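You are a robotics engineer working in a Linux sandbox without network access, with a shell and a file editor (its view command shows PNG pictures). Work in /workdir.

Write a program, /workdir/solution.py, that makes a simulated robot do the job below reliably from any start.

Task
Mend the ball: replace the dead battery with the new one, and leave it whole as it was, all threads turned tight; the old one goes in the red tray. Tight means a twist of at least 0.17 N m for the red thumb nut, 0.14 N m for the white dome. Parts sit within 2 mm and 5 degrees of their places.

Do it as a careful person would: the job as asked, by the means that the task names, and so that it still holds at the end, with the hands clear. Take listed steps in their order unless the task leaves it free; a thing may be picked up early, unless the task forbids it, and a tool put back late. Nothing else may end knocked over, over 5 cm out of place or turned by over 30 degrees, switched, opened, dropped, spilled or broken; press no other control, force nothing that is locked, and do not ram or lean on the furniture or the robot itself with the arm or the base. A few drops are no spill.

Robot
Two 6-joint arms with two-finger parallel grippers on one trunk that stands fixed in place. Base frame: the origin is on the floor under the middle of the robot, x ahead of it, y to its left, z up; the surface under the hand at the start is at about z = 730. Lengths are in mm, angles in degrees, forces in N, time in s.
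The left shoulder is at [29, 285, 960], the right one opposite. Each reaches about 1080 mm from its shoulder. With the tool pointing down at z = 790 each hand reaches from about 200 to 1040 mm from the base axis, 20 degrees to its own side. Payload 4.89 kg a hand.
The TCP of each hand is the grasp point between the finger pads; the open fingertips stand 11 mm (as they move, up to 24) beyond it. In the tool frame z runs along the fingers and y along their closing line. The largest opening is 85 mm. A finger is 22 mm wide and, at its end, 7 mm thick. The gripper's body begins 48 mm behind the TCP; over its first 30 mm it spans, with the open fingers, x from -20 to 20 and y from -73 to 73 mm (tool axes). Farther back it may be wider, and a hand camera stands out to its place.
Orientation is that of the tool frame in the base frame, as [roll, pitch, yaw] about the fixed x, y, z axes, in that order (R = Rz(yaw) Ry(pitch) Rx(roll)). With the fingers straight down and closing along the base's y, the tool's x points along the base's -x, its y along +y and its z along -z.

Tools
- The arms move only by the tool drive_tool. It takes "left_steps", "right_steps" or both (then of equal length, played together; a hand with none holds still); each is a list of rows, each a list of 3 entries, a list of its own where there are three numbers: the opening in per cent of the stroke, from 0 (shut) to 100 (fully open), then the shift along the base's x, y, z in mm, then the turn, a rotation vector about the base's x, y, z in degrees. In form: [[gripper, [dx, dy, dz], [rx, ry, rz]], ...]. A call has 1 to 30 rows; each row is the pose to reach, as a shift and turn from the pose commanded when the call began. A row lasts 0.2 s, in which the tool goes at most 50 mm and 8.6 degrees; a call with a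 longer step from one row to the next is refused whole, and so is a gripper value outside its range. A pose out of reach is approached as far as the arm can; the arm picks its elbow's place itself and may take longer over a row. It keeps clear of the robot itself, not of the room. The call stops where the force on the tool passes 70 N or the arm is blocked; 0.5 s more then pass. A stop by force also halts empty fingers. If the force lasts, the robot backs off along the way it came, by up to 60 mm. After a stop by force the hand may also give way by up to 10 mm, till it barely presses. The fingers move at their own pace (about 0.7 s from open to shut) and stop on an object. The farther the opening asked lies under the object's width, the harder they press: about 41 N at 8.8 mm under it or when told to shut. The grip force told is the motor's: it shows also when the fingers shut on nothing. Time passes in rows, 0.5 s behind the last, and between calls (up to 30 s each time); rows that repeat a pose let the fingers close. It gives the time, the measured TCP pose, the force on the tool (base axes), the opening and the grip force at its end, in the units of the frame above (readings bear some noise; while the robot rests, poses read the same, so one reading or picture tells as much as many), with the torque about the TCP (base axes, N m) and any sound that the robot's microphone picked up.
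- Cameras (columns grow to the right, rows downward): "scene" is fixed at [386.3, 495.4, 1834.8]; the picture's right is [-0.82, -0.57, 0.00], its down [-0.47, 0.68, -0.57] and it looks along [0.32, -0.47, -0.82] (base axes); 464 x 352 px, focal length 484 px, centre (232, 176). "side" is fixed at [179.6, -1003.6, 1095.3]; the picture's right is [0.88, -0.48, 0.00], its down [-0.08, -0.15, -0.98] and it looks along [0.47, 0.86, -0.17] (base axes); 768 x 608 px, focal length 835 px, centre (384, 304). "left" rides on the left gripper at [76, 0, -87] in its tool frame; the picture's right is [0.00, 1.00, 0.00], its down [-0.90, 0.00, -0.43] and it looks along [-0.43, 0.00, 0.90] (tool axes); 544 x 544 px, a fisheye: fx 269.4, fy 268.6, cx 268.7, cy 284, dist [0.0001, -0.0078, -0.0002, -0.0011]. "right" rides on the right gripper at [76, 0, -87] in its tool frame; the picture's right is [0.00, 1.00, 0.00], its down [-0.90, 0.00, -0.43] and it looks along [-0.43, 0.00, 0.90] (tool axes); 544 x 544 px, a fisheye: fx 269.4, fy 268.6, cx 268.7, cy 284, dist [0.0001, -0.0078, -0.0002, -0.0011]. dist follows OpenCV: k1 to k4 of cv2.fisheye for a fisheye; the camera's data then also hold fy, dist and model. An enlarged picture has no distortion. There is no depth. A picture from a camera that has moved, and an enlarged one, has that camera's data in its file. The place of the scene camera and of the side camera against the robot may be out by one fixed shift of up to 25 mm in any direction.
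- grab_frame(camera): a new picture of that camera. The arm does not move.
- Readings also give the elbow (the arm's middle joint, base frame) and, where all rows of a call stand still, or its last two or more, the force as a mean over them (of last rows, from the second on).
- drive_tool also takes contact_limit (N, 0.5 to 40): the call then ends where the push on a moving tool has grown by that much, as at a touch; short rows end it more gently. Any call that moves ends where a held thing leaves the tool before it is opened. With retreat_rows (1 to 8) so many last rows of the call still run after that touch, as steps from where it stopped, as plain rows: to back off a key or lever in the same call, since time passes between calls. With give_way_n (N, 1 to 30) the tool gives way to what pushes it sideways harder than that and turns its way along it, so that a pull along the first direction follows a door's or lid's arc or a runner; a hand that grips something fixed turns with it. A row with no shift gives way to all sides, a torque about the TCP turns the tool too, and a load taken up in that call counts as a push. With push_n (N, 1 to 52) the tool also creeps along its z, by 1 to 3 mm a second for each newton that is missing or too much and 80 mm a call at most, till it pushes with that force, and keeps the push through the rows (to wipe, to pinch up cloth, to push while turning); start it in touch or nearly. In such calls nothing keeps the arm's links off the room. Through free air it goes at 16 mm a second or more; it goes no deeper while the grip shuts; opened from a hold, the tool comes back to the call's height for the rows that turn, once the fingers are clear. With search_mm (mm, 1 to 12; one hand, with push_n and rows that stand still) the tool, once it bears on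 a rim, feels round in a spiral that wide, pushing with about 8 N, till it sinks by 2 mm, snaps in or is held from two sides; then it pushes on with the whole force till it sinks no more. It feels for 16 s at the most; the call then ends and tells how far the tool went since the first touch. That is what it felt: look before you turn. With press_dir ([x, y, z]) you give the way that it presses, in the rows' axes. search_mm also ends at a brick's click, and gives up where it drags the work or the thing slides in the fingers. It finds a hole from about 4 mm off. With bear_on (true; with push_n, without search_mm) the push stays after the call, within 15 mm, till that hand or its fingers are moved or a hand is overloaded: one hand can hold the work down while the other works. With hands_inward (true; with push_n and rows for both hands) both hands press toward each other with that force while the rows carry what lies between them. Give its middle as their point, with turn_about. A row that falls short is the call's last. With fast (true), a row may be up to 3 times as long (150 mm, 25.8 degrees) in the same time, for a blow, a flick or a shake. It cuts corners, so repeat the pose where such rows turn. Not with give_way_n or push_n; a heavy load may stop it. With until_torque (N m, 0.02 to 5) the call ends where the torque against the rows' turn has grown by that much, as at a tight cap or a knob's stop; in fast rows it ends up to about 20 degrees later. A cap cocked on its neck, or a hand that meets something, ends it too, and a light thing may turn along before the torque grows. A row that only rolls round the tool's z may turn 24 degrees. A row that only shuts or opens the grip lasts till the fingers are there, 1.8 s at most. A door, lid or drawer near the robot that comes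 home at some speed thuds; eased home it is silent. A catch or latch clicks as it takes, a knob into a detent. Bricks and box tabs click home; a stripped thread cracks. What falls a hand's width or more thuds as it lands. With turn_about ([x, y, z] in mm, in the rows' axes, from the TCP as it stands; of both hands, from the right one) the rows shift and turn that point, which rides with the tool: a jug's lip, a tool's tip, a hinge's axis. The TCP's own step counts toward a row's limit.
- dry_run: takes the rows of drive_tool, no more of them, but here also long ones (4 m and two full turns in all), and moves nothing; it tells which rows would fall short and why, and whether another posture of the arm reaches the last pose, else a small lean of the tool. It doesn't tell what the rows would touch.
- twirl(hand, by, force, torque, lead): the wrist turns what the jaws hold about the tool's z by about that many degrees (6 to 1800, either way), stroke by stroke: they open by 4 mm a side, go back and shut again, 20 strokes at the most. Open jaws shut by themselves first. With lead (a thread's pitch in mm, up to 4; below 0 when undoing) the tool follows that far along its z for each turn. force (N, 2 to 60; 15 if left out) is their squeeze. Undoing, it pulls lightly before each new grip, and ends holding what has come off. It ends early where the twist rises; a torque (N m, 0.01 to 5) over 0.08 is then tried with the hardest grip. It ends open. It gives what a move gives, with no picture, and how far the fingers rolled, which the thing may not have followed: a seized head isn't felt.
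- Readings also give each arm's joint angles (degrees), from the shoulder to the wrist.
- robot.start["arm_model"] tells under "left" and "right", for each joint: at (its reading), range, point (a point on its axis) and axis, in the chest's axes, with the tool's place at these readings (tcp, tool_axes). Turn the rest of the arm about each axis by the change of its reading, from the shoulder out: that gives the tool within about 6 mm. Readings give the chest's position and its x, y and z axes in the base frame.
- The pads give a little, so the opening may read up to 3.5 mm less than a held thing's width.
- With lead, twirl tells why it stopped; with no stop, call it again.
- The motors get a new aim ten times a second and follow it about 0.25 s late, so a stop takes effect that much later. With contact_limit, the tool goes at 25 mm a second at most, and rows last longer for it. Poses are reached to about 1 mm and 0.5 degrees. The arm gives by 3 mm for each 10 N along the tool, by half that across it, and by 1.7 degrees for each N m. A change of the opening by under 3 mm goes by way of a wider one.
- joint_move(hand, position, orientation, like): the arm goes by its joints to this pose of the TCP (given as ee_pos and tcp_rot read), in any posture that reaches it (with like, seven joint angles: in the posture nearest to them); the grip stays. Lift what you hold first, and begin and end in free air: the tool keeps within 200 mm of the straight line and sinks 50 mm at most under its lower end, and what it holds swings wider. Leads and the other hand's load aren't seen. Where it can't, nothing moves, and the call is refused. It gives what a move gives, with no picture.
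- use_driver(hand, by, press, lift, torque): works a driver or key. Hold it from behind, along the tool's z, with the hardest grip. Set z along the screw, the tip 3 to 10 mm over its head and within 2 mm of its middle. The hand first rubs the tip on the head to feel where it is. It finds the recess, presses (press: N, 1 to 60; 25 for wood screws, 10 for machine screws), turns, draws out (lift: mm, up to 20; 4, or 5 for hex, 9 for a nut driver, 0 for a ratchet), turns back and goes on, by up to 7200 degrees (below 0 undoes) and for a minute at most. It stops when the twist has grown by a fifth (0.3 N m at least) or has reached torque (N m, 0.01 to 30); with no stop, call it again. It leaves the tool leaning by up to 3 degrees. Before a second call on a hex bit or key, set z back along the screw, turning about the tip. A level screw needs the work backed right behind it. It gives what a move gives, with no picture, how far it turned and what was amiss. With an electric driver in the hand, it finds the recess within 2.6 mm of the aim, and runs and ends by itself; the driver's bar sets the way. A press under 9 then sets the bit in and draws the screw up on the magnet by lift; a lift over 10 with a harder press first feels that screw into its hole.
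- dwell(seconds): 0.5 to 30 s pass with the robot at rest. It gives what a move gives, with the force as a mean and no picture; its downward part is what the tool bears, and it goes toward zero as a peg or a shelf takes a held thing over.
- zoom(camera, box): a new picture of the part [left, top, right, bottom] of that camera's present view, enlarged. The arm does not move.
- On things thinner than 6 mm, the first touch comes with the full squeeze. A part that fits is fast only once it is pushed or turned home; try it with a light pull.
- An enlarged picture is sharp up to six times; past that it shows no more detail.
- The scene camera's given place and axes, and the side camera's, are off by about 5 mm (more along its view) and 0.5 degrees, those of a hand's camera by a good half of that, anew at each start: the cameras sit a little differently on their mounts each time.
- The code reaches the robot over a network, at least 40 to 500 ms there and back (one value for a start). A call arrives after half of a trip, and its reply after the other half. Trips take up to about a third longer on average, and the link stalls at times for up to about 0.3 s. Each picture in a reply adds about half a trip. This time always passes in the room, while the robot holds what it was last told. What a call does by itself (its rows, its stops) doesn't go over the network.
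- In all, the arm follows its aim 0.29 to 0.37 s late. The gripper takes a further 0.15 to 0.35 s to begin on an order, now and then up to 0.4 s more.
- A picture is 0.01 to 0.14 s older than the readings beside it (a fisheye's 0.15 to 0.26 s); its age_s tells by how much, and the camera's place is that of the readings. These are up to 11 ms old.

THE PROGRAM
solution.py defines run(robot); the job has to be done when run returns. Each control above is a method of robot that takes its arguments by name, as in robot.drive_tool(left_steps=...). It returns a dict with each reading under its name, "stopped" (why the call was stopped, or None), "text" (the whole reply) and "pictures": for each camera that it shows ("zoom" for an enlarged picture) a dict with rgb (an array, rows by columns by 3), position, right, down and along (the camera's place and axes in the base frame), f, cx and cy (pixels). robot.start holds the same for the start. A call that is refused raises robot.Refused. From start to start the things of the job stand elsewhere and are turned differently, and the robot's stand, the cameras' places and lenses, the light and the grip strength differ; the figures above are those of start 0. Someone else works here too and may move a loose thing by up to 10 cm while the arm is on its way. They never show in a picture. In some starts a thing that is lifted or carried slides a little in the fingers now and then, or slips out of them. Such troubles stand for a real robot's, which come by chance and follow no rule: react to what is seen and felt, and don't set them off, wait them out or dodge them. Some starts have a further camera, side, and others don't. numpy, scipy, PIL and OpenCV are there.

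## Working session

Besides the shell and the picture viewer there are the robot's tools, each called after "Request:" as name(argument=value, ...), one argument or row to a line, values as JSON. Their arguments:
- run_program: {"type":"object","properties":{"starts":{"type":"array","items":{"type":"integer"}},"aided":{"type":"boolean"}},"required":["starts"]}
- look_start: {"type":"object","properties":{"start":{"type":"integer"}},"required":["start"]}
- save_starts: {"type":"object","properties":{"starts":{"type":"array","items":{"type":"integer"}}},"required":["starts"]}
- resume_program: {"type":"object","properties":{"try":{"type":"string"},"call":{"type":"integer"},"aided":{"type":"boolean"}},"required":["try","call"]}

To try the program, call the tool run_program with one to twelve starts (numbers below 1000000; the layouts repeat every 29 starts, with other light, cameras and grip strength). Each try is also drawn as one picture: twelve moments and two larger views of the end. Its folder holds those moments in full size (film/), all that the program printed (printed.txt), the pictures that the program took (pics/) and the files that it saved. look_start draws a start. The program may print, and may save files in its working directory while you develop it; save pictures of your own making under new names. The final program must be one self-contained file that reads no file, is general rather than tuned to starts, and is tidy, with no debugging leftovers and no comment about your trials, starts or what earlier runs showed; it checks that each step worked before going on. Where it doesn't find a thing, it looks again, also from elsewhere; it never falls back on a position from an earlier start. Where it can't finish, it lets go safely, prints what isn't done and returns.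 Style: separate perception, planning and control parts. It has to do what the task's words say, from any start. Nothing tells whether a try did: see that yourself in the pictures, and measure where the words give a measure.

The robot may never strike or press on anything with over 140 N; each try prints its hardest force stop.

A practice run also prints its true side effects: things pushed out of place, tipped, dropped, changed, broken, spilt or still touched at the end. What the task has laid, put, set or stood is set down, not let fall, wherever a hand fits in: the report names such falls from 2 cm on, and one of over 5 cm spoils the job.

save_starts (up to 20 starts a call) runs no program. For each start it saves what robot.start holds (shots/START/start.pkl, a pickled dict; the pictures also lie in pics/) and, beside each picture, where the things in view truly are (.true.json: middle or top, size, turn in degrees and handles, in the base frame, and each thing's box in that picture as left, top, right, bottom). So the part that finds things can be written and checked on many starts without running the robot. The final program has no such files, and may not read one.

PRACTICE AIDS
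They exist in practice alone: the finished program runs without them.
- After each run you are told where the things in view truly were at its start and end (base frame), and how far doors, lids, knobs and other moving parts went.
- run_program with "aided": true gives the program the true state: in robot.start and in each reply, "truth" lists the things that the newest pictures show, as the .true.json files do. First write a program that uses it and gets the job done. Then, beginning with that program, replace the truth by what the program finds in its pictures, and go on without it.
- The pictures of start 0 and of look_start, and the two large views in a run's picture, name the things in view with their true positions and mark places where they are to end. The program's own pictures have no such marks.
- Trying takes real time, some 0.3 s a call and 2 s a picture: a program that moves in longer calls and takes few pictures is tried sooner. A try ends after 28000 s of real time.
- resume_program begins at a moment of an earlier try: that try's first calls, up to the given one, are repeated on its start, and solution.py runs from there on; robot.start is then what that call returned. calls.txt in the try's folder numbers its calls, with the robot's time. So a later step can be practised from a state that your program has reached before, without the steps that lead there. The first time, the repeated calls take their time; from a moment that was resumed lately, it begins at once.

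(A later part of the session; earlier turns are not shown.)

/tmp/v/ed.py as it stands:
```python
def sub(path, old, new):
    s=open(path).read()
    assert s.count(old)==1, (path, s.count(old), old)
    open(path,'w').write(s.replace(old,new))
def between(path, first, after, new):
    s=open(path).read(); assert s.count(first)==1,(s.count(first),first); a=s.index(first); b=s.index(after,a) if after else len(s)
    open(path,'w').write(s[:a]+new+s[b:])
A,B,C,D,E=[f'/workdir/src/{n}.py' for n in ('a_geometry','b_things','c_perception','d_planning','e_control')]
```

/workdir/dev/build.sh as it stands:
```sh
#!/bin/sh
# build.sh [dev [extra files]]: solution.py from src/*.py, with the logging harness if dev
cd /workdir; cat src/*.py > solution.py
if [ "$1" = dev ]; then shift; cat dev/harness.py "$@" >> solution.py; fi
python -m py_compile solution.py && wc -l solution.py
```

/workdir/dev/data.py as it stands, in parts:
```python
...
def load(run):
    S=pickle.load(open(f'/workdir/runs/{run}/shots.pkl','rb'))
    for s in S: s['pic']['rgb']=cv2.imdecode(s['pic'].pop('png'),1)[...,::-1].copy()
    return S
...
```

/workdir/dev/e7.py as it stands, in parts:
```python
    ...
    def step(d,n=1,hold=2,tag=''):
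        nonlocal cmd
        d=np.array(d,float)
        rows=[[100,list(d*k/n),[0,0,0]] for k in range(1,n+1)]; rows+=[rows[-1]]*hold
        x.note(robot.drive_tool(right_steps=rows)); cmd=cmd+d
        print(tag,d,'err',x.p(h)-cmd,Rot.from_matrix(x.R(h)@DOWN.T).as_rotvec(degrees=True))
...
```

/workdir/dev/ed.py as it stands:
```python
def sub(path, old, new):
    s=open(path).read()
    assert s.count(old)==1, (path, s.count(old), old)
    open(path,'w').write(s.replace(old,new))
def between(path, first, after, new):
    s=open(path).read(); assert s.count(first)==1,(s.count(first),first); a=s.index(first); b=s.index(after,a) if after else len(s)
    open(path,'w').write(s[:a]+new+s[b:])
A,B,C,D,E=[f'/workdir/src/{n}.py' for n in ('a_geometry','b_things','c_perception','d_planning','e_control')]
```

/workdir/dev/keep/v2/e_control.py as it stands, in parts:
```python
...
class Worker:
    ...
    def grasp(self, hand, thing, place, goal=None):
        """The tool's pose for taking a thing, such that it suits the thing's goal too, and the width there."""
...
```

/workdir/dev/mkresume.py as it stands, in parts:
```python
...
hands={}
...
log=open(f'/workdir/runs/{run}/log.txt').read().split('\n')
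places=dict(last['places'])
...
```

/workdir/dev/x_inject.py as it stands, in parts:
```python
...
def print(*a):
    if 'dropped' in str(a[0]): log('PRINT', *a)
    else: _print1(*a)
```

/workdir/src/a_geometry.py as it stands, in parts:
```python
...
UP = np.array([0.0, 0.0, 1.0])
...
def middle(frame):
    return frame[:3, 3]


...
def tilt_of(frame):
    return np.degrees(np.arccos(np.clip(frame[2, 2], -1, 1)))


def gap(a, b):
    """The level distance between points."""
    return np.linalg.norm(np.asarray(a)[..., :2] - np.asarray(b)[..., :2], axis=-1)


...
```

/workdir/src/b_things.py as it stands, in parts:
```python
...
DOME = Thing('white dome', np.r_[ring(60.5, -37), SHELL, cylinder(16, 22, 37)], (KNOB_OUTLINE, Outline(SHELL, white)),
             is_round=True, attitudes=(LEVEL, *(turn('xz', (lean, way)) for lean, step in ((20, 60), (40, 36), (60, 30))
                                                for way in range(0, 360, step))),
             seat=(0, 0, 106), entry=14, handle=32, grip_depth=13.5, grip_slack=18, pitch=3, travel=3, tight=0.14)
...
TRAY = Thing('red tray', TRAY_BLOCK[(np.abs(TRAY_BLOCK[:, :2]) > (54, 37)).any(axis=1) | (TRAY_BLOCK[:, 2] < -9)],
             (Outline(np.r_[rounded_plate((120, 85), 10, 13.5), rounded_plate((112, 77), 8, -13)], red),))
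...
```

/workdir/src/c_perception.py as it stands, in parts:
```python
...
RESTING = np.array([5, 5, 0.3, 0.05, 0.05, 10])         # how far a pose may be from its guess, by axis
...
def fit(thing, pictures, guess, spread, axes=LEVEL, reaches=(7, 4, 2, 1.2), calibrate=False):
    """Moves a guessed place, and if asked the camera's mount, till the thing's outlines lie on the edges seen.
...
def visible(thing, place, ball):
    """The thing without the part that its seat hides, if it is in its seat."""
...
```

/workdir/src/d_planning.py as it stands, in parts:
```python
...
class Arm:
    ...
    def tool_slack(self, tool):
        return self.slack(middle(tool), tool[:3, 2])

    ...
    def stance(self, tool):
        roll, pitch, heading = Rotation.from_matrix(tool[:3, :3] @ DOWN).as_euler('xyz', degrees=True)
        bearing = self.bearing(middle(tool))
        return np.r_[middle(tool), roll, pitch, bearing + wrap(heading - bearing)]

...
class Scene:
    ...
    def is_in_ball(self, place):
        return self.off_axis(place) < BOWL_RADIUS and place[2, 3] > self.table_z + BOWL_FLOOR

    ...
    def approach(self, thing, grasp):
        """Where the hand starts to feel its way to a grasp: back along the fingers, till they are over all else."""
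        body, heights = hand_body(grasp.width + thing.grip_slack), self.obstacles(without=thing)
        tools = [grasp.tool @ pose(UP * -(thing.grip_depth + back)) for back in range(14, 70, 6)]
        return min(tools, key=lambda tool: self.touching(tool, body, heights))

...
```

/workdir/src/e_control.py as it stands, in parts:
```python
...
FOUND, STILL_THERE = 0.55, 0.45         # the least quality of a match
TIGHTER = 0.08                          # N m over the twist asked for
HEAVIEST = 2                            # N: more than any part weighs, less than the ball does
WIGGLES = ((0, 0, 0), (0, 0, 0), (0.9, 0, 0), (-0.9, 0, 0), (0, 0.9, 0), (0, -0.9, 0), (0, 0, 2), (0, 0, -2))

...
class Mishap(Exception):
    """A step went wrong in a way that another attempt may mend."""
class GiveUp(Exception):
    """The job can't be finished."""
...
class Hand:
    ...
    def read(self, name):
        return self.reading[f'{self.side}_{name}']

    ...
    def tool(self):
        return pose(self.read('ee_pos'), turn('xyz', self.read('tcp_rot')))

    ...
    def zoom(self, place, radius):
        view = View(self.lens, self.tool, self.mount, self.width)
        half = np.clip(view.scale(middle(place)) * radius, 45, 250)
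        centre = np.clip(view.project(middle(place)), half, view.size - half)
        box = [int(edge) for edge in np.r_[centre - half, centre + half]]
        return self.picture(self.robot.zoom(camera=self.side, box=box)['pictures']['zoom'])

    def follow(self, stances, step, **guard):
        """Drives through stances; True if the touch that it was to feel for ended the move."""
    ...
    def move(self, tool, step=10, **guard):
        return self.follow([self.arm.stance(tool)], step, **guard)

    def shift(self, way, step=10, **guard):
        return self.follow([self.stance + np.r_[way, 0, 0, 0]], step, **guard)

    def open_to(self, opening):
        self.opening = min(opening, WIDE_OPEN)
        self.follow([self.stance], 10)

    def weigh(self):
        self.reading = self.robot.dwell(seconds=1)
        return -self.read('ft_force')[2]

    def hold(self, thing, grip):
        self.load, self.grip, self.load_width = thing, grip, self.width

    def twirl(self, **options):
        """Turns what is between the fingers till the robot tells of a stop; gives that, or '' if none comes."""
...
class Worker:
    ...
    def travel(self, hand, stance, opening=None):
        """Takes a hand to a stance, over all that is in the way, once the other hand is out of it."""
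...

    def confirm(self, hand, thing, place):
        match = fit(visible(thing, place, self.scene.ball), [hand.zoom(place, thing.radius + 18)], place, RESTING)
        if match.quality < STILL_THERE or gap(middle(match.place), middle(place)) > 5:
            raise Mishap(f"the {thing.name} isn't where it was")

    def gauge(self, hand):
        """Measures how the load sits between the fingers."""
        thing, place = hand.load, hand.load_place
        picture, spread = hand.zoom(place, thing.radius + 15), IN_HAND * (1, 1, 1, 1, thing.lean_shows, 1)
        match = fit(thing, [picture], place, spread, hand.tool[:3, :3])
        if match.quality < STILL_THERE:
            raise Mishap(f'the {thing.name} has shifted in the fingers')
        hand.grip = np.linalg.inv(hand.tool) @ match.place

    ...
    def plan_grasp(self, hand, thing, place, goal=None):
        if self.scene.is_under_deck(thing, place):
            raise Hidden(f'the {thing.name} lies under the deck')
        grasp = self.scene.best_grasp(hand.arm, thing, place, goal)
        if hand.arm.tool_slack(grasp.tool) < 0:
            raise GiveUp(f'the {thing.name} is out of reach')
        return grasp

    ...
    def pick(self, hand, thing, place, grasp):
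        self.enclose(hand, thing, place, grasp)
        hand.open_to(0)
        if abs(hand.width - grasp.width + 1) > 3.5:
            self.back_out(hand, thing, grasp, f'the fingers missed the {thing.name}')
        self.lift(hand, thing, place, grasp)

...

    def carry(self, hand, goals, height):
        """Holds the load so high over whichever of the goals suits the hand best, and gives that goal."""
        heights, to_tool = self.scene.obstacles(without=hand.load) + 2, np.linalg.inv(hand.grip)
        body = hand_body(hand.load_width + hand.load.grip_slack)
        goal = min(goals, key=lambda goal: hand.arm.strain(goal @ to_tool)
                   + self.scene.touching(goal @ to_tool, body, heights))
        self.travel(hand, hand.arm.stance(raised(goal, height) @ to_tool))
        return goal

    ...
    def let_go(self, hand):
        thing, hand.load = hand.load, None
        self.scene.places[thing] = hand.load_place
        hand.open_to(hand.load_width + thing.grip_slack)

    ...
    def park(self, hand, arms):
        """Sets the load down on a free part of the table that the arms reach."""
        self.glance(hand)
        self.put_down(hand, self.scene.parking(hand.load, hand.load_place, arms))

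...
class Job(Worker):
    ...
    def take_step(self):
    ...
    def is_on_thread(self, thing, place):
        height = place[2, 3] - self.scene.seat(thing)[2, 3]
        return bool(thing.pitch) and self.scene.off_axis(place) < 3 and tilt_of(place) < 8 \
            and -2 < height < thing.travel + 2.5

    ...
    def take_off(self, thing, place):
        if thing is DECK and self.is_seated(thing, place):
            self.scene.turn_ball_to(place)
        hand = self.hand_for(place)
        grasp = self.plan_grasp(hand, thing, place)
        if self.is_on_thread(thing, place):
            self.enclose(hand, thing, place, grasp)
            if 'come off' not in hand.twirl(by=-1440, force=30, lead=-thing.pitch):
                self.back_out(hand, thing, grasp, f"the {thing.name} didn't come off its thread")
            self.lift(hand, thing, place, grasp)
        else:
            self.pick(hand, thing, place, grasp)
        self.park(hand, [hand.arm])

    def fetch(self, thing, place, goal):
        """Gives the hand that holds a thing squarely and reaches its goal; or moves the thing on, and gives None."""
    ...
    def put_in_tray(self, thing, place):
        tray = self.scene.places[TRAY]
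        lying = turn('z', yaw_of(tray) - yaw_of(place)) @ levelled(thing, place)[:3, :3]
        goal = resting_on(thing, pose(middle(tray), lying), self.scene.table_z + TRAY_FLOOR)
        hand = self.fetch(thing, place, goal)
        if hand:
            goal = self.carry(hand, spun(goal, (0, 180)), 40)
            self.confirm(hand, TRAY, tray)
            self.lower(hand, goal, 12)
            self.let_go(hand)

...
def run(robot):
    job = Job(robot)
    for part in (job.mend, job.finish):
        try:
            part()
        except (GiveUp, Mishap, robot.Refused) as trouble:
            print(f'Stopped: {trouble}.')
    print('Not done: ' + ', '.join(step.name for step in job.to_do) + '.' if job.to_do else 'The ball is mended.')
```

```bash
cd /workdir && grep -n "twirl\|STOP\|PRINT" runs/025_start103/log.txt | head -30; echo; cat runs/026*/log.txt | head -40; cat dev/x_probe.py
```

```text
12:[59 208s]   STOP twirl it turns too hard, or the strokes slip, at about 0.83 N m []
13:[59 208s]   twirl -512.0
14:[61 212s] PRINT Trying again: the white dome didn't come off its thread.
19:[72 281s]   STOP twirl it turns too hard, or the strokes slip, at about 0.79 N m []
20:[72 281s]   twirl -122.0
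21:[74 285s] PRINT Trying again: the white dome didn't come off its thread.
26:[85 358s]   STOP twirl it turns too hard, or the strokes slip, at about 0.75 N m []
27:[85 358s]   twirl -193.0
28:[87 362s] PRINT Trying again: the white dome didn't come off its thread.
33:[98 428s]   STOP twirl it turns too hard, or the strokes slip, at about 0.78 N m []
34:[98 428s]   twirl -102.0
35:[100 432s] PRINT Trying again: the white dome didn't come off its thread.
40:[111 506s]   STOP twirl it turns too hard, or the strokes slip, at about 0.84 N m []
41:[111 506s]   twirl -222.0
42:[113 511s] PRINT Trying again: the white dome didn't come off its thread.
47:[124 575s]   STOP twirl it has come off its thread and is still held []
48:[124 575s]   twirl -430.0
53:[137 601s] PRINT Trying again: dropped white dome.
59:[152 693s]   twirl -600.0
60:[153 768s]   STOP twirl it turns too hard, or the strokes slip, at about 0.86 N m []
61:[153 768s]   twirl -362.0
62:[155 773s] PRINT Trying again: the white dome didn't come off its thread.
67:[167 845s]   STOP twirl it turns too hard, or the strokes slip, at about 0.78 N m []
68:[167 845s]   twirl -167.0
69:[169 849s] PRINT Trying again: the white dome didn't come off its thread.
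74:[180 918s]   STOP twirl it turns too hard, or the strokes slip, at about 0.79 N m []
75:[180 918s]   twirl -137.0
76:[182 922s] PRINT Trying again: the white dome didn't come off its thread.
81:[193 994s]   STOP twirl it turns too hard, or the strokes slip, at about 0.82 N m []
82:[193 994s]   twirl -232.0

[71 231s] ball [821.1 -59.7 729.8] right resumed
[72 233s]   weight -0.3
[75 237s]   weight 0.3
[78 240s]   weight -0.4
[81 243s]   weight 2.7
[84 247s]   weight 0.4
[87 250s]   weight 1.5
[90 254s]   weight 0.6
[93 257s]   weight 0.8
[96 260s]   weight 0.4
[98 263s]   MOVED white dome [821.0, -60.0, 841.0] 65.0 -> [821.0, -60.0, 845.0] 65.0 0
[99 265s]   weight 0.7
[101 266s]   MOVED white dome [821.0, -60.0, 845.0] 65.0 -> [821.0, -60.0, 855.0] 65.0 0
[102 274s]   MOVED white dome [821.0, -60.0, 855.0] 65.0 -> [821.0, -60.0, 839.0] 63.0 0
[105 280s] PRINT Not done: take off the white dome, take off the red thumb nut, take off the deck, put the dead battery in the tray, fit the new battery, fit the deck, fit the red thumb nut, fit the white dome, see that the dead battery lies in the tray.
[105 280s] cpu 1 pictures 10

# ---- experiment: clearance of the stud, and torque of the threads
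def _T(n):
    t=_D.truth.get(n); return t and (t['centre'], t['yaw'], t['tilt'])
_pit = Job.put_in_tray
def _probe_clear(s, thing, place):
    if s.attempt == 0:
        hand = s.hand_for(place); tool, width = s.grasp(hand, thing, place)
        s.travel(hand, hand.arm.stance(raised(tool, 26)), width + 10)
        for slack, side, depths in ((10, 0, (6, 8, 10, 11.5)), (7, 0, (8, 9, 10, 11.5)), (10, 18, (11.5, 14)), (8, 16, (11.5, 14))):
            hand.move(raised(tool, 20) @ pose((side, 0, 0)), 5); hand.open_to(width + slack + 5); hand.open_to(width + slack)
            f0 = np.array(hand.read('ft_force'))
            for d in depths:
                touched = hand.move(raised(tool, 11.5 - d) @ pose((side, 0, 0)), 3, contact_limit=6)
                hand.rise(0)
                m = fit(s.scene.visible(thing, place), [hand.zoom(place, 50)], place, RESTING)
                log('CLEAR', slack, side, d, 'w', hand.width, 'tcp off', middle(hand.tool) - middle(raised(tool, 11.5 - d) @ pose((side, 0, 0))), 'F', np.array(hand.read('ft_force')) - f0, 'shift', middle(m.place) - middle(place), _T('dead battery'), _T('ball robot'), touched)
            hand.move(raised(tool, 20) @ pose((side, 0, 0)), 5)
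    _pit(s, thing, place)
Job.put_in_tray = _probe_clear
_tig = Job.tighten
def _probe_torque(s, thing, place):
    _tig(s, thing, place)
    hand = s.hand_for(place); name = _NAMES[thing.name]
    log('TEXT', hand.reading['text'][:10])
    hand.open_to(0); hand.zoom(place, 40); hand.rise(0)
    m0 = hand.read('moment')[2]; h0 = hand.stance[5]
    log('TORQUE 0', m0, _T(name), _T('ball robot'))
    for sense in (-1,):
        for k in range(1, 9):
            st = hand.stance.copy(); st[5] = h0 + sense * 0.5 * k
            hand.follow([st], 5); hand.rise(0); hand.zoom(place, 40)
            log('TORQUE', sense * 0.5 * k, 'heading %.2f' % (hand.arm.stance(hand.tool)[5] - h0), 'M', hand.read('moment'), _T(name), _T('ball robot'))
            if abs(hand.read('moment')[2] - m0) > 0.3: break
    hand.open_to(thing.grip_width + thing.grip_slack)
Job.tighten = _probe_torque
```

```bash
cd /workdir && grep -h "MOVED" runs/*/log.txt | sed -E 's/.*MOVED ([a-zA-Z ]+) \[.*/\1/' | sort | uniq -c | sort -rn; echo; grep -H "MOVED" runs/0{15,18,20,22}*/log.txt | cut -c1-170 | head -70
```

```text
     35 red thumb nut
     34 new battery
     28 white dome
     22 electronics deck
     10 kitting plate
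      7 dead battery
      5 ball robot
      1 yellow plug
      1 blue plug

runs/015_start0/log.txt:[142 584s]   MOVED dead battery [820.0, -189.0, 750.0] -89.0 -> [820.0, -189.0, 748.0] -90.0 0
runs/015_start0/log.txt:[181 686s]   MOVED electronics deck [674.0, 217.0, 738.0] -58.0 -> [755.0, 160.0, 738.0] -56.0 0
runs/018_start5/log.txt:[40 79s]   MOVED kitting plate [641.0, -345.0, 738.0] -90.0 -> [641.0, -735.0, 738.0] -90.0 0
runs/018_start5/log.txt:[41 81s]   MOVED kitting plate [641.0, -735.0, 738.0] -90.0 -> [641.0, -345.0, 738.0] -90.0 0
runs/018_start5/log.txt:[41 81s]   MOVED kitting plate [641.0, -345.0, 738.0] -90.0 -> [641.0, -735.0, 738.0] -90.0 0
runs/018_start5/log.txt:[42 81s]   MOVED kitting plate [641.0, -735.0, 738.0] -90.0 -> [641.0, -345.0, 738.0] -90.0 0
runs/018_start5/log.txt:[42 81s]   MOVED kitting plate [641.0, -345.0, 738.0] -90.0 -> [641.0, -735.0, 738.0] -90.0 0
runs/018_start5/log.txt:[43 86s]   MOVED kitting plate [641.0, -735.0, 738.0] -90.0 -> [641.0, -345.0, 738.0] -90.0 0
runs/018_start5/log.txt:[43 86s]   MOVED kitting plate [641.0, -345.0, 738.0] -90.0 -> [641.0, -735.0, 738.0] -90.0 0
runs/018_start5/log.txt:[44 86s]   MOVED kitting plate [641.0, -735.0, 738.0] -90.0 -> [641.0, -345.0, 738.0] -90.0 0
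runs/018_start5/log.txt:[44 86s]   MOVED kitting plate [641.0, -345.0, 738.0] -90.0 -> [641.0, -735.0, 738.0] -90.0 0
runs/018_start5/log.txt:[45 91s]   MOVED kitting plate [641.0, -735.0, 738.0] -90.0 -> [641.0, -345.0, 738.0] -90.0 0
runs/022_start24/log.txt:[194 644s]   MOVED red thumb nut [663.0, 148.0, 736.0] -46.0 -> [588.0, 168.0, 736.0] -46.0 0
runs/022_start25/log.txt:[120 535s]   MOVED white dome [869.0, 288.0, 767.0] -74.0 -> [950.0, 310.0, 767.0] -74.0 0
```

```bash
cd /workdir && python - <<'E'
import json,glob
f=sorted(glob.glob('shots/0/pics/*.true.json')+glob.glob('shots/0/*.true.json'))
print(f)
seen={}
for p in f:
    d=json.load(open(p))
    for t in (d if isinstance(d,list) else d.get('things',d)):
        seen[t['name']]={k:v for k,v in t.items() if k not in('box',)}
for k,v in seen.items(): print(v)
E
ls runs/026_start103; ls runs/025_start103 | head
```

```text
['shots/0/pics/000_left.true.json', 'shots/0/pics/000_right.true.json', 'shots/0/pics/000_scene.true.json', 'shots/0/pics/000_side.true.json']
{'name': 'new battery', 'centre': [765.0, 148.0, 744.0], 'size': [63.0, 16.0, 28.0], 'yaw': 143.0, 'tilt': 0, 'foot_top_z': [730.0, 758.0]}
{'name': 'white dome', 'centre': [821.0, -10.0, 836.0], 'size': [121.0, 121.0, 74.0], 'yaw': -90.0, 'tilt': 0, 'foot_top_z': [799.0, 873.0]}
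{'name': 'ball scrap', 'top': [821.0, -190.0, 734.0], 'size': [114.0, 79.0], 'yaw': -90.0}
{'name': 'blue blade fuse', 'centre': [610.0, -418.0, 749.0], 'size': [5.0, 19.0, 19.0], 'yaw': 0.0, 'tilt': 0, 'foot_top_z': [739.0, 758.0]}
{'name': 'grey terminal plug', 'centre': [662.0, -418.0, 748.0], 'size': [22.0, 13.0, 19.0], 'yaw': -90.0, 'tilt': 0, 'foot_top_z': [739.0, 758.0]}
{'name': 'plug-in relay', 'centre': [718.0, -418.0, 752.0], 'size': [22.0, 15.0, 28.0], 'yaw': 0.0, 'tilt': 0, 'foot_top_z': [738.0, 766.0]}
{'name': 'round buzzer', 'centre': [664.0, -472.0, 749.0], 'size': [22.0, 22.0, 17.0], 'yaw': -90.0, 'tilt': 0, 'foot_top_z': [740.0, 757.0]}
{'name': 'green terminal plug', 'centre': [608.0, -472.0, 748.0], 'size': [12.0, 13.0, 19.0], 'yaw': -90.0, 'tilt': 0, 'foot_top_z': [739.0, 758.0]}
{'name': 'kitting plate', 'centre': [691.0, -445.0, 738.0], 'size': [104.0, 220.0, 16.0], 'yaw': -90.0, 'tilt': 0, 'foot_top_z': [730.0, 746.0]}
{'name': 'red blade fuse', 'centre': [718.0, -472.0, 749.0], 'size': [5.0, 19.0, 19.0], 'yaw': 0.0, 'tilt': 0, 'foot_top_z': [739.0, 758.0]}
{'name': 'radio controller', 'centre': [773.0, -445.0, 747.0], 'size': [52.0, 29.0, 13.0], 'yaw': -90.0, 'tilt': 0, 'foot_top_z': [740.0, 753.0]}
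{'name': 'red tray', 'centre': [821.0, -190.0, 744.0], 'size': [120.0, 85.0, 28.0], 'yaw': -90.0, 'tilt': 0, 'foot_top_z': [730.0, 758.0]}
{'name': 'ball robot', 'centre': [821.0, -10.0, 790.0], 'size': [120.0, 120.0, 108.0], 'yaw': -90.0, 'tilt': 0, 'foot_top_z': [736.0, 844.0]}
{'name': 'blue plug', 'centre': [651.0, 369.0, 736.0], 'size': [12.0, 12.0, 46.0], 'yaw': 90.0, 'tilt': 90, 'foot_top_z': [730.0, 742.0]}
{'name': 'yellow plug', 'centre': [696.0, 359.0, 736.0], 'size': [12.0, 12.0, 46.0], 'yaw': 90.0, 'tilt': 90, 'foot_top_z': [730.0, 742.0]}
calls.txt
dump.pkl
film
film.png
log.txt
pics
printed.txt
solution.py
calls.txt
dump.pkl
film
film.png
log.txt
pics
printed.txt
solution.py
```

```bash
cd /workdir && grep -H "MOVED \(ball robot\|yellow\|blue\)" runs/*/log.txt | cut -c1-200; echo; grep -n -B6 -A3 "MOVED yellow" runs/025_start103/log.txt | cut -c1-200
```

```text
runs/023_start17/log.txt:[99 274s]   MOVED ball robot [771.0, 40.0, 797.0] -89.0 -> [771.0, 40.0, 790.0] -89.0 0
runs/024_start0/log.txt:[202 725s]   MOVED ball robot [819.0, -11.0, 791.0] -90.0 -> [823.0, -9.0, 791.0] -90.0 3
runs/024_start0/log.txt:[220 764s]   MOVED ball robot [819.0, -11.0, 791.0] -90.0 -> [824.0, -10.0, 791.0] -90.0 3
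runs/024_start0/log.txt:[230 787s]   MOVED ball robot [819.0, -10.0, 790.0] -90.0 -> [824.0, -10.0, 791.0] -90.0 3
runs/024_start0/log.txt:[249 830s]   MOVED ball robot [819.0, -11.0, 791.0] -90.0 -> [823.0, -10.0, 790.0] -90.0 2
runs/025_start103/log.txt:[459 2195s]   MOVED blue plug [651.0, 319.0, 736.0] 90.0 -> [636.0, 332.0, 736.0] 76.0 90
runs/025_start103/log.txt:[459 2195s]   MOVED yellow plug [696.0, 309.0, 736.0] 90.0 -> [704.0, 343.0, 736.0] 174.0 90

201-[454 2180s]     confirm white dome [153] q 0.88 shift [ 0.1 -0.  -0.4] [714.2 179.4 766.6] err [ 0.2  0.4 -0.4] yaw 0.0 tilt 0.0/0 
202-[457 2186s]   weight 1.0
203-[457 2186s]   picked right 31.2 [714.3 179.1 827.6   0.    0.   28. ]
204-[458 2192s] INJECT white dome at [-19.4  43.4 167.6]
205-[459 2195s]   MOVED white dome [787.0, 16.0, 899.0] 99.0 -> [657.0, 251.0, 767.0] 104.0 0
206-[459 2195s]   MOVED blue plug [651.0, 319.0, 736.0] 90.0 -> [636.0, 332.0, 736.0] 76.0 90
207:[459 2195s]   MOVED yellow plug [696.0, 309.0, 736.0] 90.0 -> [704.0, 343.0, 736.0] 174.0 90
208-[466 2211s]     measure white dome [155, 156] q 0.89 rough off [ 0.2 -0.2  0.1] [656.8 251.2 766.9] err [-0.2  0.2 -0.1] yaw 0.0 tilt 0.0/0
209-[466 2211s] PRINT Trying again: dropped white dome.
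210-[470 2221s]     measure white dome [157, 158] q 0.01 rough off [ 4.8 -5.5  0.2] [709.3 184.9 766.8] err [ 52.3 -66.1  -0.2] yaw 0.0 tilt 0.0/0
```

```bash
cd /workdir && mkdir -p dev/keep/v3 && cp src/*.py dev/keep/v3/ && python - <<'E'
exec(open('/workdir/dev/ed.py').read())
sub(E,"""TIGHTER = 0.08                          # N m over the twist asked for
""","""TIGHTER = 0.08                          # N m over the twist asked for
LOOSENING = 0.45                        # N m: the twist first allowed for undoing a thread
""")
between(E,"    def confirm(self, hand, thing, place):","    def gauge(self, hand):",
'''    def confirm(self, hand, thing, place):
        """Whether one close picture shows a thing where it is believed to be."""
        match = fit(visible(thing, place, self.scene.ball), [hand.zoom(place, thing.radius + 18)], place, RESTING)
        return match.quality > STILL_THERE and gap(middle(match.place), middle(place)) < 5

''')
between(E,"        if hand.arm.tool_slack(grasp.tool) < 0:","    def carry(self, hand, goals, height):",
'''        if hand.arm.tool_slack(grasp.tool) < 0 or tilt_of(grasp.tool) < 110:
            raise GiveUp(f'the {thing.name} lies so that no hand can take it')
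        return grasp

    def enclose(self, hand, thing, place, grasp):
        """Brings the open fingers round a thing; on a plain grasp, sees on the way that it is still there."""
        def check():
            if not grasp.oddness and not self.confirm(hand, thing, place):
                self.back_out(hand, thing, grasp, f"the {thing.name} isn't where it was")

        self.travel(hand, hand.arm.stance(self.scene.approach(thing, grasp)), grasp.width + thing.grip_slack)
        check()
        if hand.move(grasp.tool, 3, contact_limit=6):
            self.back_out(hand, thing, grasp, f'the fingers met something on their way round the {thing.name}')
        check()

    def back_out(self, hand, thing, grasp, reason):
        """Leaves a grasp that has failed, and shuns it from now on."""
        self.scene.failed_grasps.append(grasp.tool)
        hand.open_to(grasp.width + thing.grip_slack)
        hand.move(self.scene.approach(thing, grasp), 4)
        raise Mishap(reason)

    def lift(self, hand, thing, place, grasp):
        """Grips an enclosed thing and draws it off its place; puts it back if it is caught or brings the ball along."""
        hand.open_to(0)
        if abs(hand.width - grasp.width + 1) > 3.5:
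            self.back_out(hand, thing, grasp, f'the fingers missed the {thing.name}')
        hand.hold(thing, np.linalg.inv(grasp.tool) @ place)
        start, way = hand.stance, UP if self.scene.is_in_ball(place) else -grasp.tool[:3, 2]
        for share in (0.4, 0.6):
            if hand.shift(share * thing.entry * way, 3, contact_limit=12) or hand.weigh() > HEAVIEST:
                hand.follow([start], 1.5)
                self.let_go(hand)
                self.back_out(hand, thing, grasp, f'the {thing.name} is caught')

    def pick(self, hand, thing, place, grasp):
        self.enclose(hand, thing, place, grasp)
        self.lift(hand, thing, place, grasp)

''')
between(E,"""        if self.is_on_thread(thing, place):
            self.enclose(hand, thing, place, grasp)
            if 'come off'""","        self.park(hand, [hand.arm])\n\n    def fetch",
'''        self.enclose(hand, thing, place, grasp)
        if self.is_on_thread(thing, place):
            hand.twirl(by=-1440, force=30, lead=-thing.pitch, torque=LOOSENING)
        self.lift(hand, thing, place, grasp)
''')
sub(E,"""            self.confirm(hand, TRAY, tray)
""","""            if not self.confirm(hand, TRAY, tray):
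                raise Mishap("the tray isn't where it was")
""")
sub(E,"""    print('Not done: ' + ', '.join(step.name for step in job.to_do) + '.' if job.to_do else 'The ball is mended.')""",
"""    undone = dict.fromkeys(step.name for step in job.to_do)
    print(f"Not done: {', '.join(undone)}." if undone else 'The ball is mended.')""")
E
cat > /tmp/v/x_go.py <<'E'

def experiment(job):
    job.take_step()
E
python dev/mkresume.py 025_start103 58 9 /tmp/v/x_go.py; sed -n 50,62p runs/025_start103/calls.txt | cut -c1-200
```

```text
1631 solution.py
resume 025_start103 call 58 last picture at call 58 confirm white dome load None ['white dome', 'red tray', 'new battery']
50 112.4 s drive_tool
51 112.5 s zoom
52 117.0 s drive_tool
53 117.2 s zoom
54 118.9 s drive_tool
55 122.1 s drive_tool
56 122.2 s zoom
57 125.6 s drive_tool
58 125.8 s zoom
59 208.2 s twirl
60 209.6 s drive_tool
61 211.9 s drive_tool
62 213.4 s drive_tool
```

Request:
resume_program(
  try="025_start103",
  call=58,
  aided=true,
)

```text
start 103: the program ran to its end; ended at 234 s after 32 calls; force stops 0; side effects: none; picture: runs/027_start103/film.png
truly, at the start (base frame, mm): new battery middle [816.0, 80.0, 744.0], turned -47.0 degrees; white dome middle [821.0, -60.0, 836.0], turned -90.0 degrees; ball scrap top [821.0, -240.0, 734.0], turned -90.0 degrees; blue plug middle [651.0, 319.0, 736.0], turned 90.0 degrees; blue blade fuse middle [610.0, -468.0, 749.0], turned 0.0 degrees; grey terminal plug middle [663.0, -468.0, 748.0], turned -90.0 degrees; yellow plug middle [696.0, 309.0, 736.0], turned 90.0 degrees; plug-in relay middle [718.0, -468.0, 752.0], turned 0.0 degrees; round buzzer middle [664.0, -522.0, 749.0], turned -90.0 degrees; green terminal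 plug middle [609.0, -522.0, 748.0], turned -90.0 degrees; grey plug middle [741.0, 324.0, 736.0], turned -90.0 degrees; kitting plate middle [691.0, -495.0, 738.0], turned -90.0 degrees; red blade fuse middle [718.0, -522.0, 749.0], turned 0.0 degrees; radio controller middle [773.0, -495.0, 747.0], turned -90.0 degrees; red tray middle [821.0, -240.0, 744.0], turned -90.0 degrees; green plug middle [786.0, 313.0, 736.0], turned 90.0 degrees
truly, at the end (base frame, mm): new battery middle [816.0, 80.0, 744.0], turned -47.0 degrees; electronics deck middle [821.0, -59.0, 828.0], turned -89.0 degrees; red thumb nut middle [821.0, -59.0, 842.0], turned -88.0 degrees; white dome middle [694.0, 92.0, 767.0], turned -76.0 degrees; dead battery middle [793.0, -60.0, 805.0], turned -88.0 degrees; ball scrap top [821.0, -240.0, 734.0], turned -90.0 degrees; blue blade fuse middle [610.0, -468.0, 749.0], turned 0.0 degrees; green terminal plug middle [609.0, -522.0, 748.0], turned -90.0 degrees; grey terminal plug middle [663.0, -468.0, 748.0], turned -90.0 degrees; round buzzer middle [664.0, -522.0, 749.0], turned -90.0 degrees; blue plug middle [651.0, 319.0, 736.0], turned 90.0 degrees; plug-in relay middle [718.0, -468.0, 752.0], turned 0.0 degrees; kitting plate middle [691.0, -495.0, 738.0], turned -90.0 degrees; red blade fuse middle [718.0, -522.0, 749.0], turned 0.0 degrees; yellow plug middle [696.0, 309.0, 736.0], turned 90.0 degrees; grey plug middle [741.0, 324.0, 736.0], turned -90.0 degrees
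Not done: take off the red thumb nut, take off the deck, put the dead battery in the tray, fit the new battery, fit the deck, fit the red thumb nut, fit the white dome, see that the dead battery lies in the tray.
```

```bash
cd /workdir && cut -c1-220 runs/027_start103/log.txt | head -40
```

```text
[58 126s] ball [821.1 -59.7 729.8] right resumed
[63 137s]     measure white dome [0, 1] q 0.77 rough off [-0.3 -0.   0.2] [821.1 -59.6 835.7] err [ 0.1  0.4 -0.3] yaw 0.0 tilt 0.2/0
[63 137s] take_off white dome
[66 142s]     confirm white dome [2] q 0.81 shift [ 0.1 -0.2  0.3] [821.2 -59.8 835.9] err [ 0.2  0.2 -0.1] yaw 0.0 tilt 0.2/0 
[68 145s]     confirm white dome [3] q 0.79 shift [-0.1  0.   0.1] [821.  -59.6 835.8] err [-0.   0.4 -0.2] yaw 0.0 tilt 0.2/0 
[69 185s]   STOP twirl it has come off its thread and is still held []
[69 185s]   twirl -510.0
[72 189s]   weight 0.3
[74 193s]   weight 1.2
[78 202s]     gauge white dome [5] q 0.91 shift [0.4 0.7 1.1] [694.5  93.7 782.4] err [ 0.5 -0.3 -0.6] yaw 0.0 tilt 0.6/1 
[80 207s]   lowered -0.1 [694.3  92.2 766.7] err [ 0.3  0.2 -0.3] yaw 0.0 tilt 0.2/0 F [-0.3, 0.5, -0.5] stance [693.5  91.8 812.3  -0.6   0.2  28.5]
[86 220s]     measure white dome [6, 7] q 0.96 rough off [-0.2  0.3  0.2] [694.5  91.9 766.5] err [ 0.5 -0.1 -0.5] yaw 0.0 tilt 0.0/0
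[90 234s] PRINT Not done: take off the red thumb nut, take off the deck, put the dead battery in the tray, fit the new battery, fit the deck, fit the red thumb nut, fit the white dome, see that the dead battery lies in t
[90 234s] cpu 2 pictures 8
```

```bash
cd /workdir && cat > /tmp/v/x_go.py <<'E'

def experiment(job):
    hand = job.hands[0]; place = job.scene.places[DOME]
    grasp = job.plan_grasp(hand, DOME, place)
    hand.twirl(by=-1440, force=30, lead=-3, torque=LOOSENING)
    log(hand.reading['text'][:900])
    job.lift(hand, DOME, place, grasp)
    job.park(hand, [hand.arm])
    job.take_step()
E
python dev/mkresume.py 025_start103 58 9 /tmp/v/x_go.py
```

```text
1637 solution.py
resume 025_start103 call 58 last picture at call 58 confirm white dome load None ['white dome', 'red tray', 'new battery']
```

Request:
resume_program(
  try="025_start103",
  call=58,
  aided=true,
)

```text
start 103: the program ran to its end; ended at 214 s after 22 calls; force stops 0; side effects: none; picture: runs/028_start103/film.png
truly, at the start (base frame, mm): new battery middle [816.0, 80.0, 744.0], turned -47.0 degrees; white dome middle [821.0, -60.0, 836.0], turned -90.0 degrees; ball scrap top [821.0, -240.0, 734.0], turned -90.0 degrees; blue plug middle [651.0, 319.0, 736.0], turned 90.0 degrees; blue blade fuse middle [610.0, -468.0, 749.0], turned 0.0 degrees; grey terminal plug middle [663.0, -468.0, 748.0], turned -90.0 degrees; yellow plug middle [696.0, 309.0, 736.0], turned 90.0 degrees; plug-in relay middle [718.0, -468.0, 752.0], turned 0.0 degrees; round buzzer middle [664.0, -522.0, 749.0], turned -90.0 degrees; green terminal plug middle [609.0, -522.0, 748.0], turned -90.0 degrees; grey plug middle [741.0, 324.0, 736.0], turned -90.0 degrees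; kitting plate middle [691.0, -495.0, 738.0], turned -90.0 degrees; red blade fuse middle [718.0, -522.0, 749.0], turned 0.0 degrees; radio controller middle [773.0, -495.0, 747.0], turned -90.0 degrees; red tray middle [821.0, -240.0, 744.0], turned -90.0 degrees; green plug middle [786.0, 313.0, 736.0], turned 90.0 degrees
truly, at the end (base frame, mm): new battery middle [816.0, 80.0, 744.0], turned -47.0 degrees; electronics deck middle [821.0, -60.0, 828.0], turned -89.0 degrees; red thumb nut middle [821.0, -60.0, 842.0], turned -89.0 degrees; white dome middle [694.0, 91.0, 767.0], turned -75.0 degrees; dead battery middle [793.0, -60.0, 805.0], turned -89.0 degrees; ball scrap top [821.0, -240.0, 734.0], turned -90.0 degrees; blue blade fuse middle [610.0, -468.0, 749.0], turned 0.0 degrees; green terminal plug middle [609.0, -522.0, 748.0], turned -90.0 degrees; grey terminal plug middle [663.0, -468.0, 748.0], turned -90.0 degrees; round buzzer middle [664.0, -522.0, 749.0], turned -90.0 degrees; blue plug middle [651.0, 319.0, 736.0], turned 90.0 degrees; plug-in relay middle [718.0, -468.0, 752.0], turned 0.0 degrees; kitting plate middle [691.0, -495.0, 738.0], turned -90.0 degrees; red blade fuse middle [718.0, -522.0, 749.0], turned 0.0 degrees; yellow plug middle [696.0, 309.0, 736.0], turned 90.0 degrees; grey plug middle [741.0, 324.0, 736.0], turned -90.0 degrees
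Not done: take off the red thumb nut, take off the deck, put the dead battery in the tray, fit the new battery, fit the deck, fit the red thumb nut, fit the white dome, see that the dead battery lies in the tray.
```

```bash
cd /workdir && cut -c1-260 runs/028_start103/log.txt | head -50
```

```text
[58 126s] ball [821.1 -59.7 729.8] right resumed
[59 165s]   STOP twirl it has come off its thread and is still held []
[59 165s]   twirl -510.0
[59 165s] t: 165.3
left_ee_pos: [508.7, 421.8, 1019.2]
left_tcp_rot: [-180.0, 0.0, 179.9]
left_ft_force: [0.0, -1.1, 1.2]
left_moment: [-0.02, 0.02, -0.02]
left_gripper_width: 85.3
left_grip_force: 0.1
left_joint angles: [-17.6, -6.1, 0.0, 114.1, 108.1, 90.0, -17.7]
left_elbow: [18.9, 399.9, 1383.5]
right_ee_pos: [822.2, -59.0, 892.8]
right_tcp_rot: [180.0, -0.2, -15.2]
right_ft_force: [-0.3, 0.0, -0.4]
right_moment: [-0.01, -0.03, 0.01]
right_gripper_width: 31.8
right_grip_force: 39.1
right_joint angles: [16.3, 54.7, 0.0, 45.8, 100.6, 90.2, -148.5]
right_elbow: [391.3, -317.3, 1207.1]
chest position: [0.1, -0.1, 960.2]
chest axes: [[1.0, 0.0, 0.0], [0.0, 1.0, 0.0], [0.0, 0.0, 1.0]]
fingers rolled: -510.0
strokes: 4
stopped: it has come off its thread and is still held
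[62 170s]   weight 0.5
[64 174s]   weight 1.0
[68 182s]     gauge white dome [1] q 0.91 shift [ 0.6  0.6 -1.2] [693.4  91.6 780.5] err [-0.6 -0.4 -0.5] yaw 0.0 tilt 0.3/0 
[70 187s]   lowered 0.1 [694.5  92.1 766.9] err [-0.5  0.1 -0.1] yaw 0.0 tilt 0.1/0 F [0.2, -0.9, -0.3] stance [693.5  91.7 814.8  -0.3   0.3  29.3]
[76 200s]     measure white dome [2, 3] q 0.96 rough off [0.4 0.7 0.3] [694.1  91.4 766.7] err [ 0.1  0.4 -0.3] yaw 0.0 tilt 0.0/0
[80 214s] PRINT Not done: take off the red thumb nut, take off the deck, put the dead battery in the tray, fit the new battery, fit the deck, fit the red thumb nut, fit the white dome, see that the dead battery lies in the tray.
[80 214s] cpu 1 pictures 4
```

```bash
cd /workdir && cat > /tmp/v/x_go.py <<'E'

def experiment(job):
    job.take_step()
E
python dev/mkresume.py 025_start103 61 9 /tmp/v/x_go.py
```

```text
1631 solution.py
resume 025_start103 call 61 last picture at call 58 confirm white dome load None ['white dome', 'red tray', 'new battery']
```

Request:
resume_program(
  try="025_start103",
  call=61,
  aided=true,
)

```text
start 103: the program ran to its end; ended at 293 s after 31 calls; force stops 0; side effects: none; picture: runs/029_start103/film.png
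truly, at the start (base frame, mm): new battery middle [816.0, 80.0, 744.0], turned -47.0 degrees; white dome middle [821.0, -60.0, 836.0], turned -90.0 degrees; ball scrap top [821.0, -240.0, 734.0], turned -90.0 degrees; blue plug middle [651.0, 319.0, 736.0], turned 90.0 degrees; blue blade fuse middle [610.0, -468.0, 749.0], turned 0.0 degrees; grey terminal plug middle [663.0, -468.0, 748.0], turned -90.0 degrees; yellow plug middle [696.0, 309.0, 736.0], turned 90.0 degrees; plug-in relay middle [718.0, -468.0, 752.0], turned 0.0 degrees; round buzzer middle [664.0, -522.0, 749.0], turned -90.0 degrees; green terminal plug middle [609.0, -522.0, 748.0], turned -90.0 degrees; grey plug middle [741.0, 324.0, 736.0], turned -90.0 degrees; kitting plate middle [691.0, -495.0, 738.0], turned -90.0 degrees; red blade fuse middle [718.0, -522.0, 749.0], turned 0.0 degrees; radio controller middle [773.0, -495.0, 747.0], turned -90.0 degrees; red tray middle [821.0, -240.0, 744.0], turned -90.0 degrees; green plug middle [786.0, 313.0, 736.0], turned 90.0 degrees
truly, at the end (base frame, mm): new battery middle [816.0, 80.0, 744.0], turned -47.0 degrees; electronics deck middle [821.0, -60.0, 828.0], turned -90.0 degrees; red thumb nut middle [821.0, -60.0, 842.0], turned -90.0 degrees; white dome middle [723.0, 173.0, 767.0], turned 59.0 degrees; dead battery middle [793.0, -60.0, 805.0], turned -90.0 degrees; ball scrap top [821.0, -240.0, 734.0], turned -90.0 degrees; blue blade fuse middle [610.0, -468.0, 749.0], turned 0.0 degrees; green terminal plug middle [609.0, -522.0, 748.0], turned -90.0 degrees; grey terminal plug middle [663.0, -468.0, 748.0], turned -90.0 degrees; round buzzer middle [664.0, -522.0, 749.0], turned -90.0 degrees; blue plug middle [651.0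, 319.0, 736.0], turned 90.0 degrees; plug-in relay middle [718.0, -468.0, 752.0], turned 0.0 degrees; kitting plate middle [691.0, -495.0, 738.0], turned -90.0 degrees; yellow plug middle [696.0, 309.0, 736.0], turned 90.0 degrees; red blade fuse middle [718.0, -522.0, 749.0], turned 0.0 degrees; grey plug middle [741.0, 324.0, 736.0], turned -90.0 degrees
Not done: take off the red thumb nut, take off the deck, put the dead battery in the tray, fit the new battery, fit the deck, fit the red thumb nut, fit the white dome, see that the dead battery lies in the tray.
```

```bash
cd /workdir && cut -c1-260 runs/029_start103/log.txt | head -50
```

```text
[61 212s] ball [821.1 -59.7 729.8] right resumed
[66 223s]     measure white dome [0, 1] q 0.77 rough off [-0.2 -0.  -2.9] [821.  -59.6 838.7] err [ 0.  -0.6 -0.3] yaw 0.0 tilt 0.2/0
[66 223s] take_off white dome
[69 228s]     confirm white dome [2] q 0.82 shift [-0.2 -0.1  0.3] [820.8 -59.7 839. ] err [-0.2 -0.7  0. ] yaw 0.0 tilt 0.2/0 
[71 231s]     confirm white dome [3] q 0.82 shift [-0.1  0.   0.3] [820.9 -59.6 839. ] err [-0.1 -0.6 -0. ] yaw 0.0 tilt 0.2/0 
[72 246s]   STOP twirl the twist at the wrist rose to the torque asked for []
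[72 246s]   twirl -14.0
[75 252s]   weight 0.2
[77 255s]   weight 0.2
[81 265s]     gauge white dome [5] q 0.95 shift [-1.1 -0.7 -1.6] [720.8 172.1 779.8] err [-0.2  0.1 -0.2] yaw 0.0 tilt 0.3/0 
[83 270s]   lowered -0.1 [722.9 172.6 766.7] err [-0.1 -0.4 -0.3] yaw 0.0 tilt 0.2/0 F [-0.5, 1.2, 0.0] stance [723.2 172.7 814.9   0.1   0.1  29.1]
[89 283s]     measure white dome [6, 7] q 0.97 rough off [ 0.2  0.  -0.1] [722.7 172.6 766.7] err [-0.3 -0.4 -0.3] yaw 0.0 tilt 0.0/0
[92 293s] PRINT Not done: take off the red thumb nut, take off the deck, put the dead battery in the tray, fit the new battery, fit the deck, fit the red thumb nut, fit the white dome, see that the dead battery lies in the tray.
[92 293s] cpu 2 pictures 8
```

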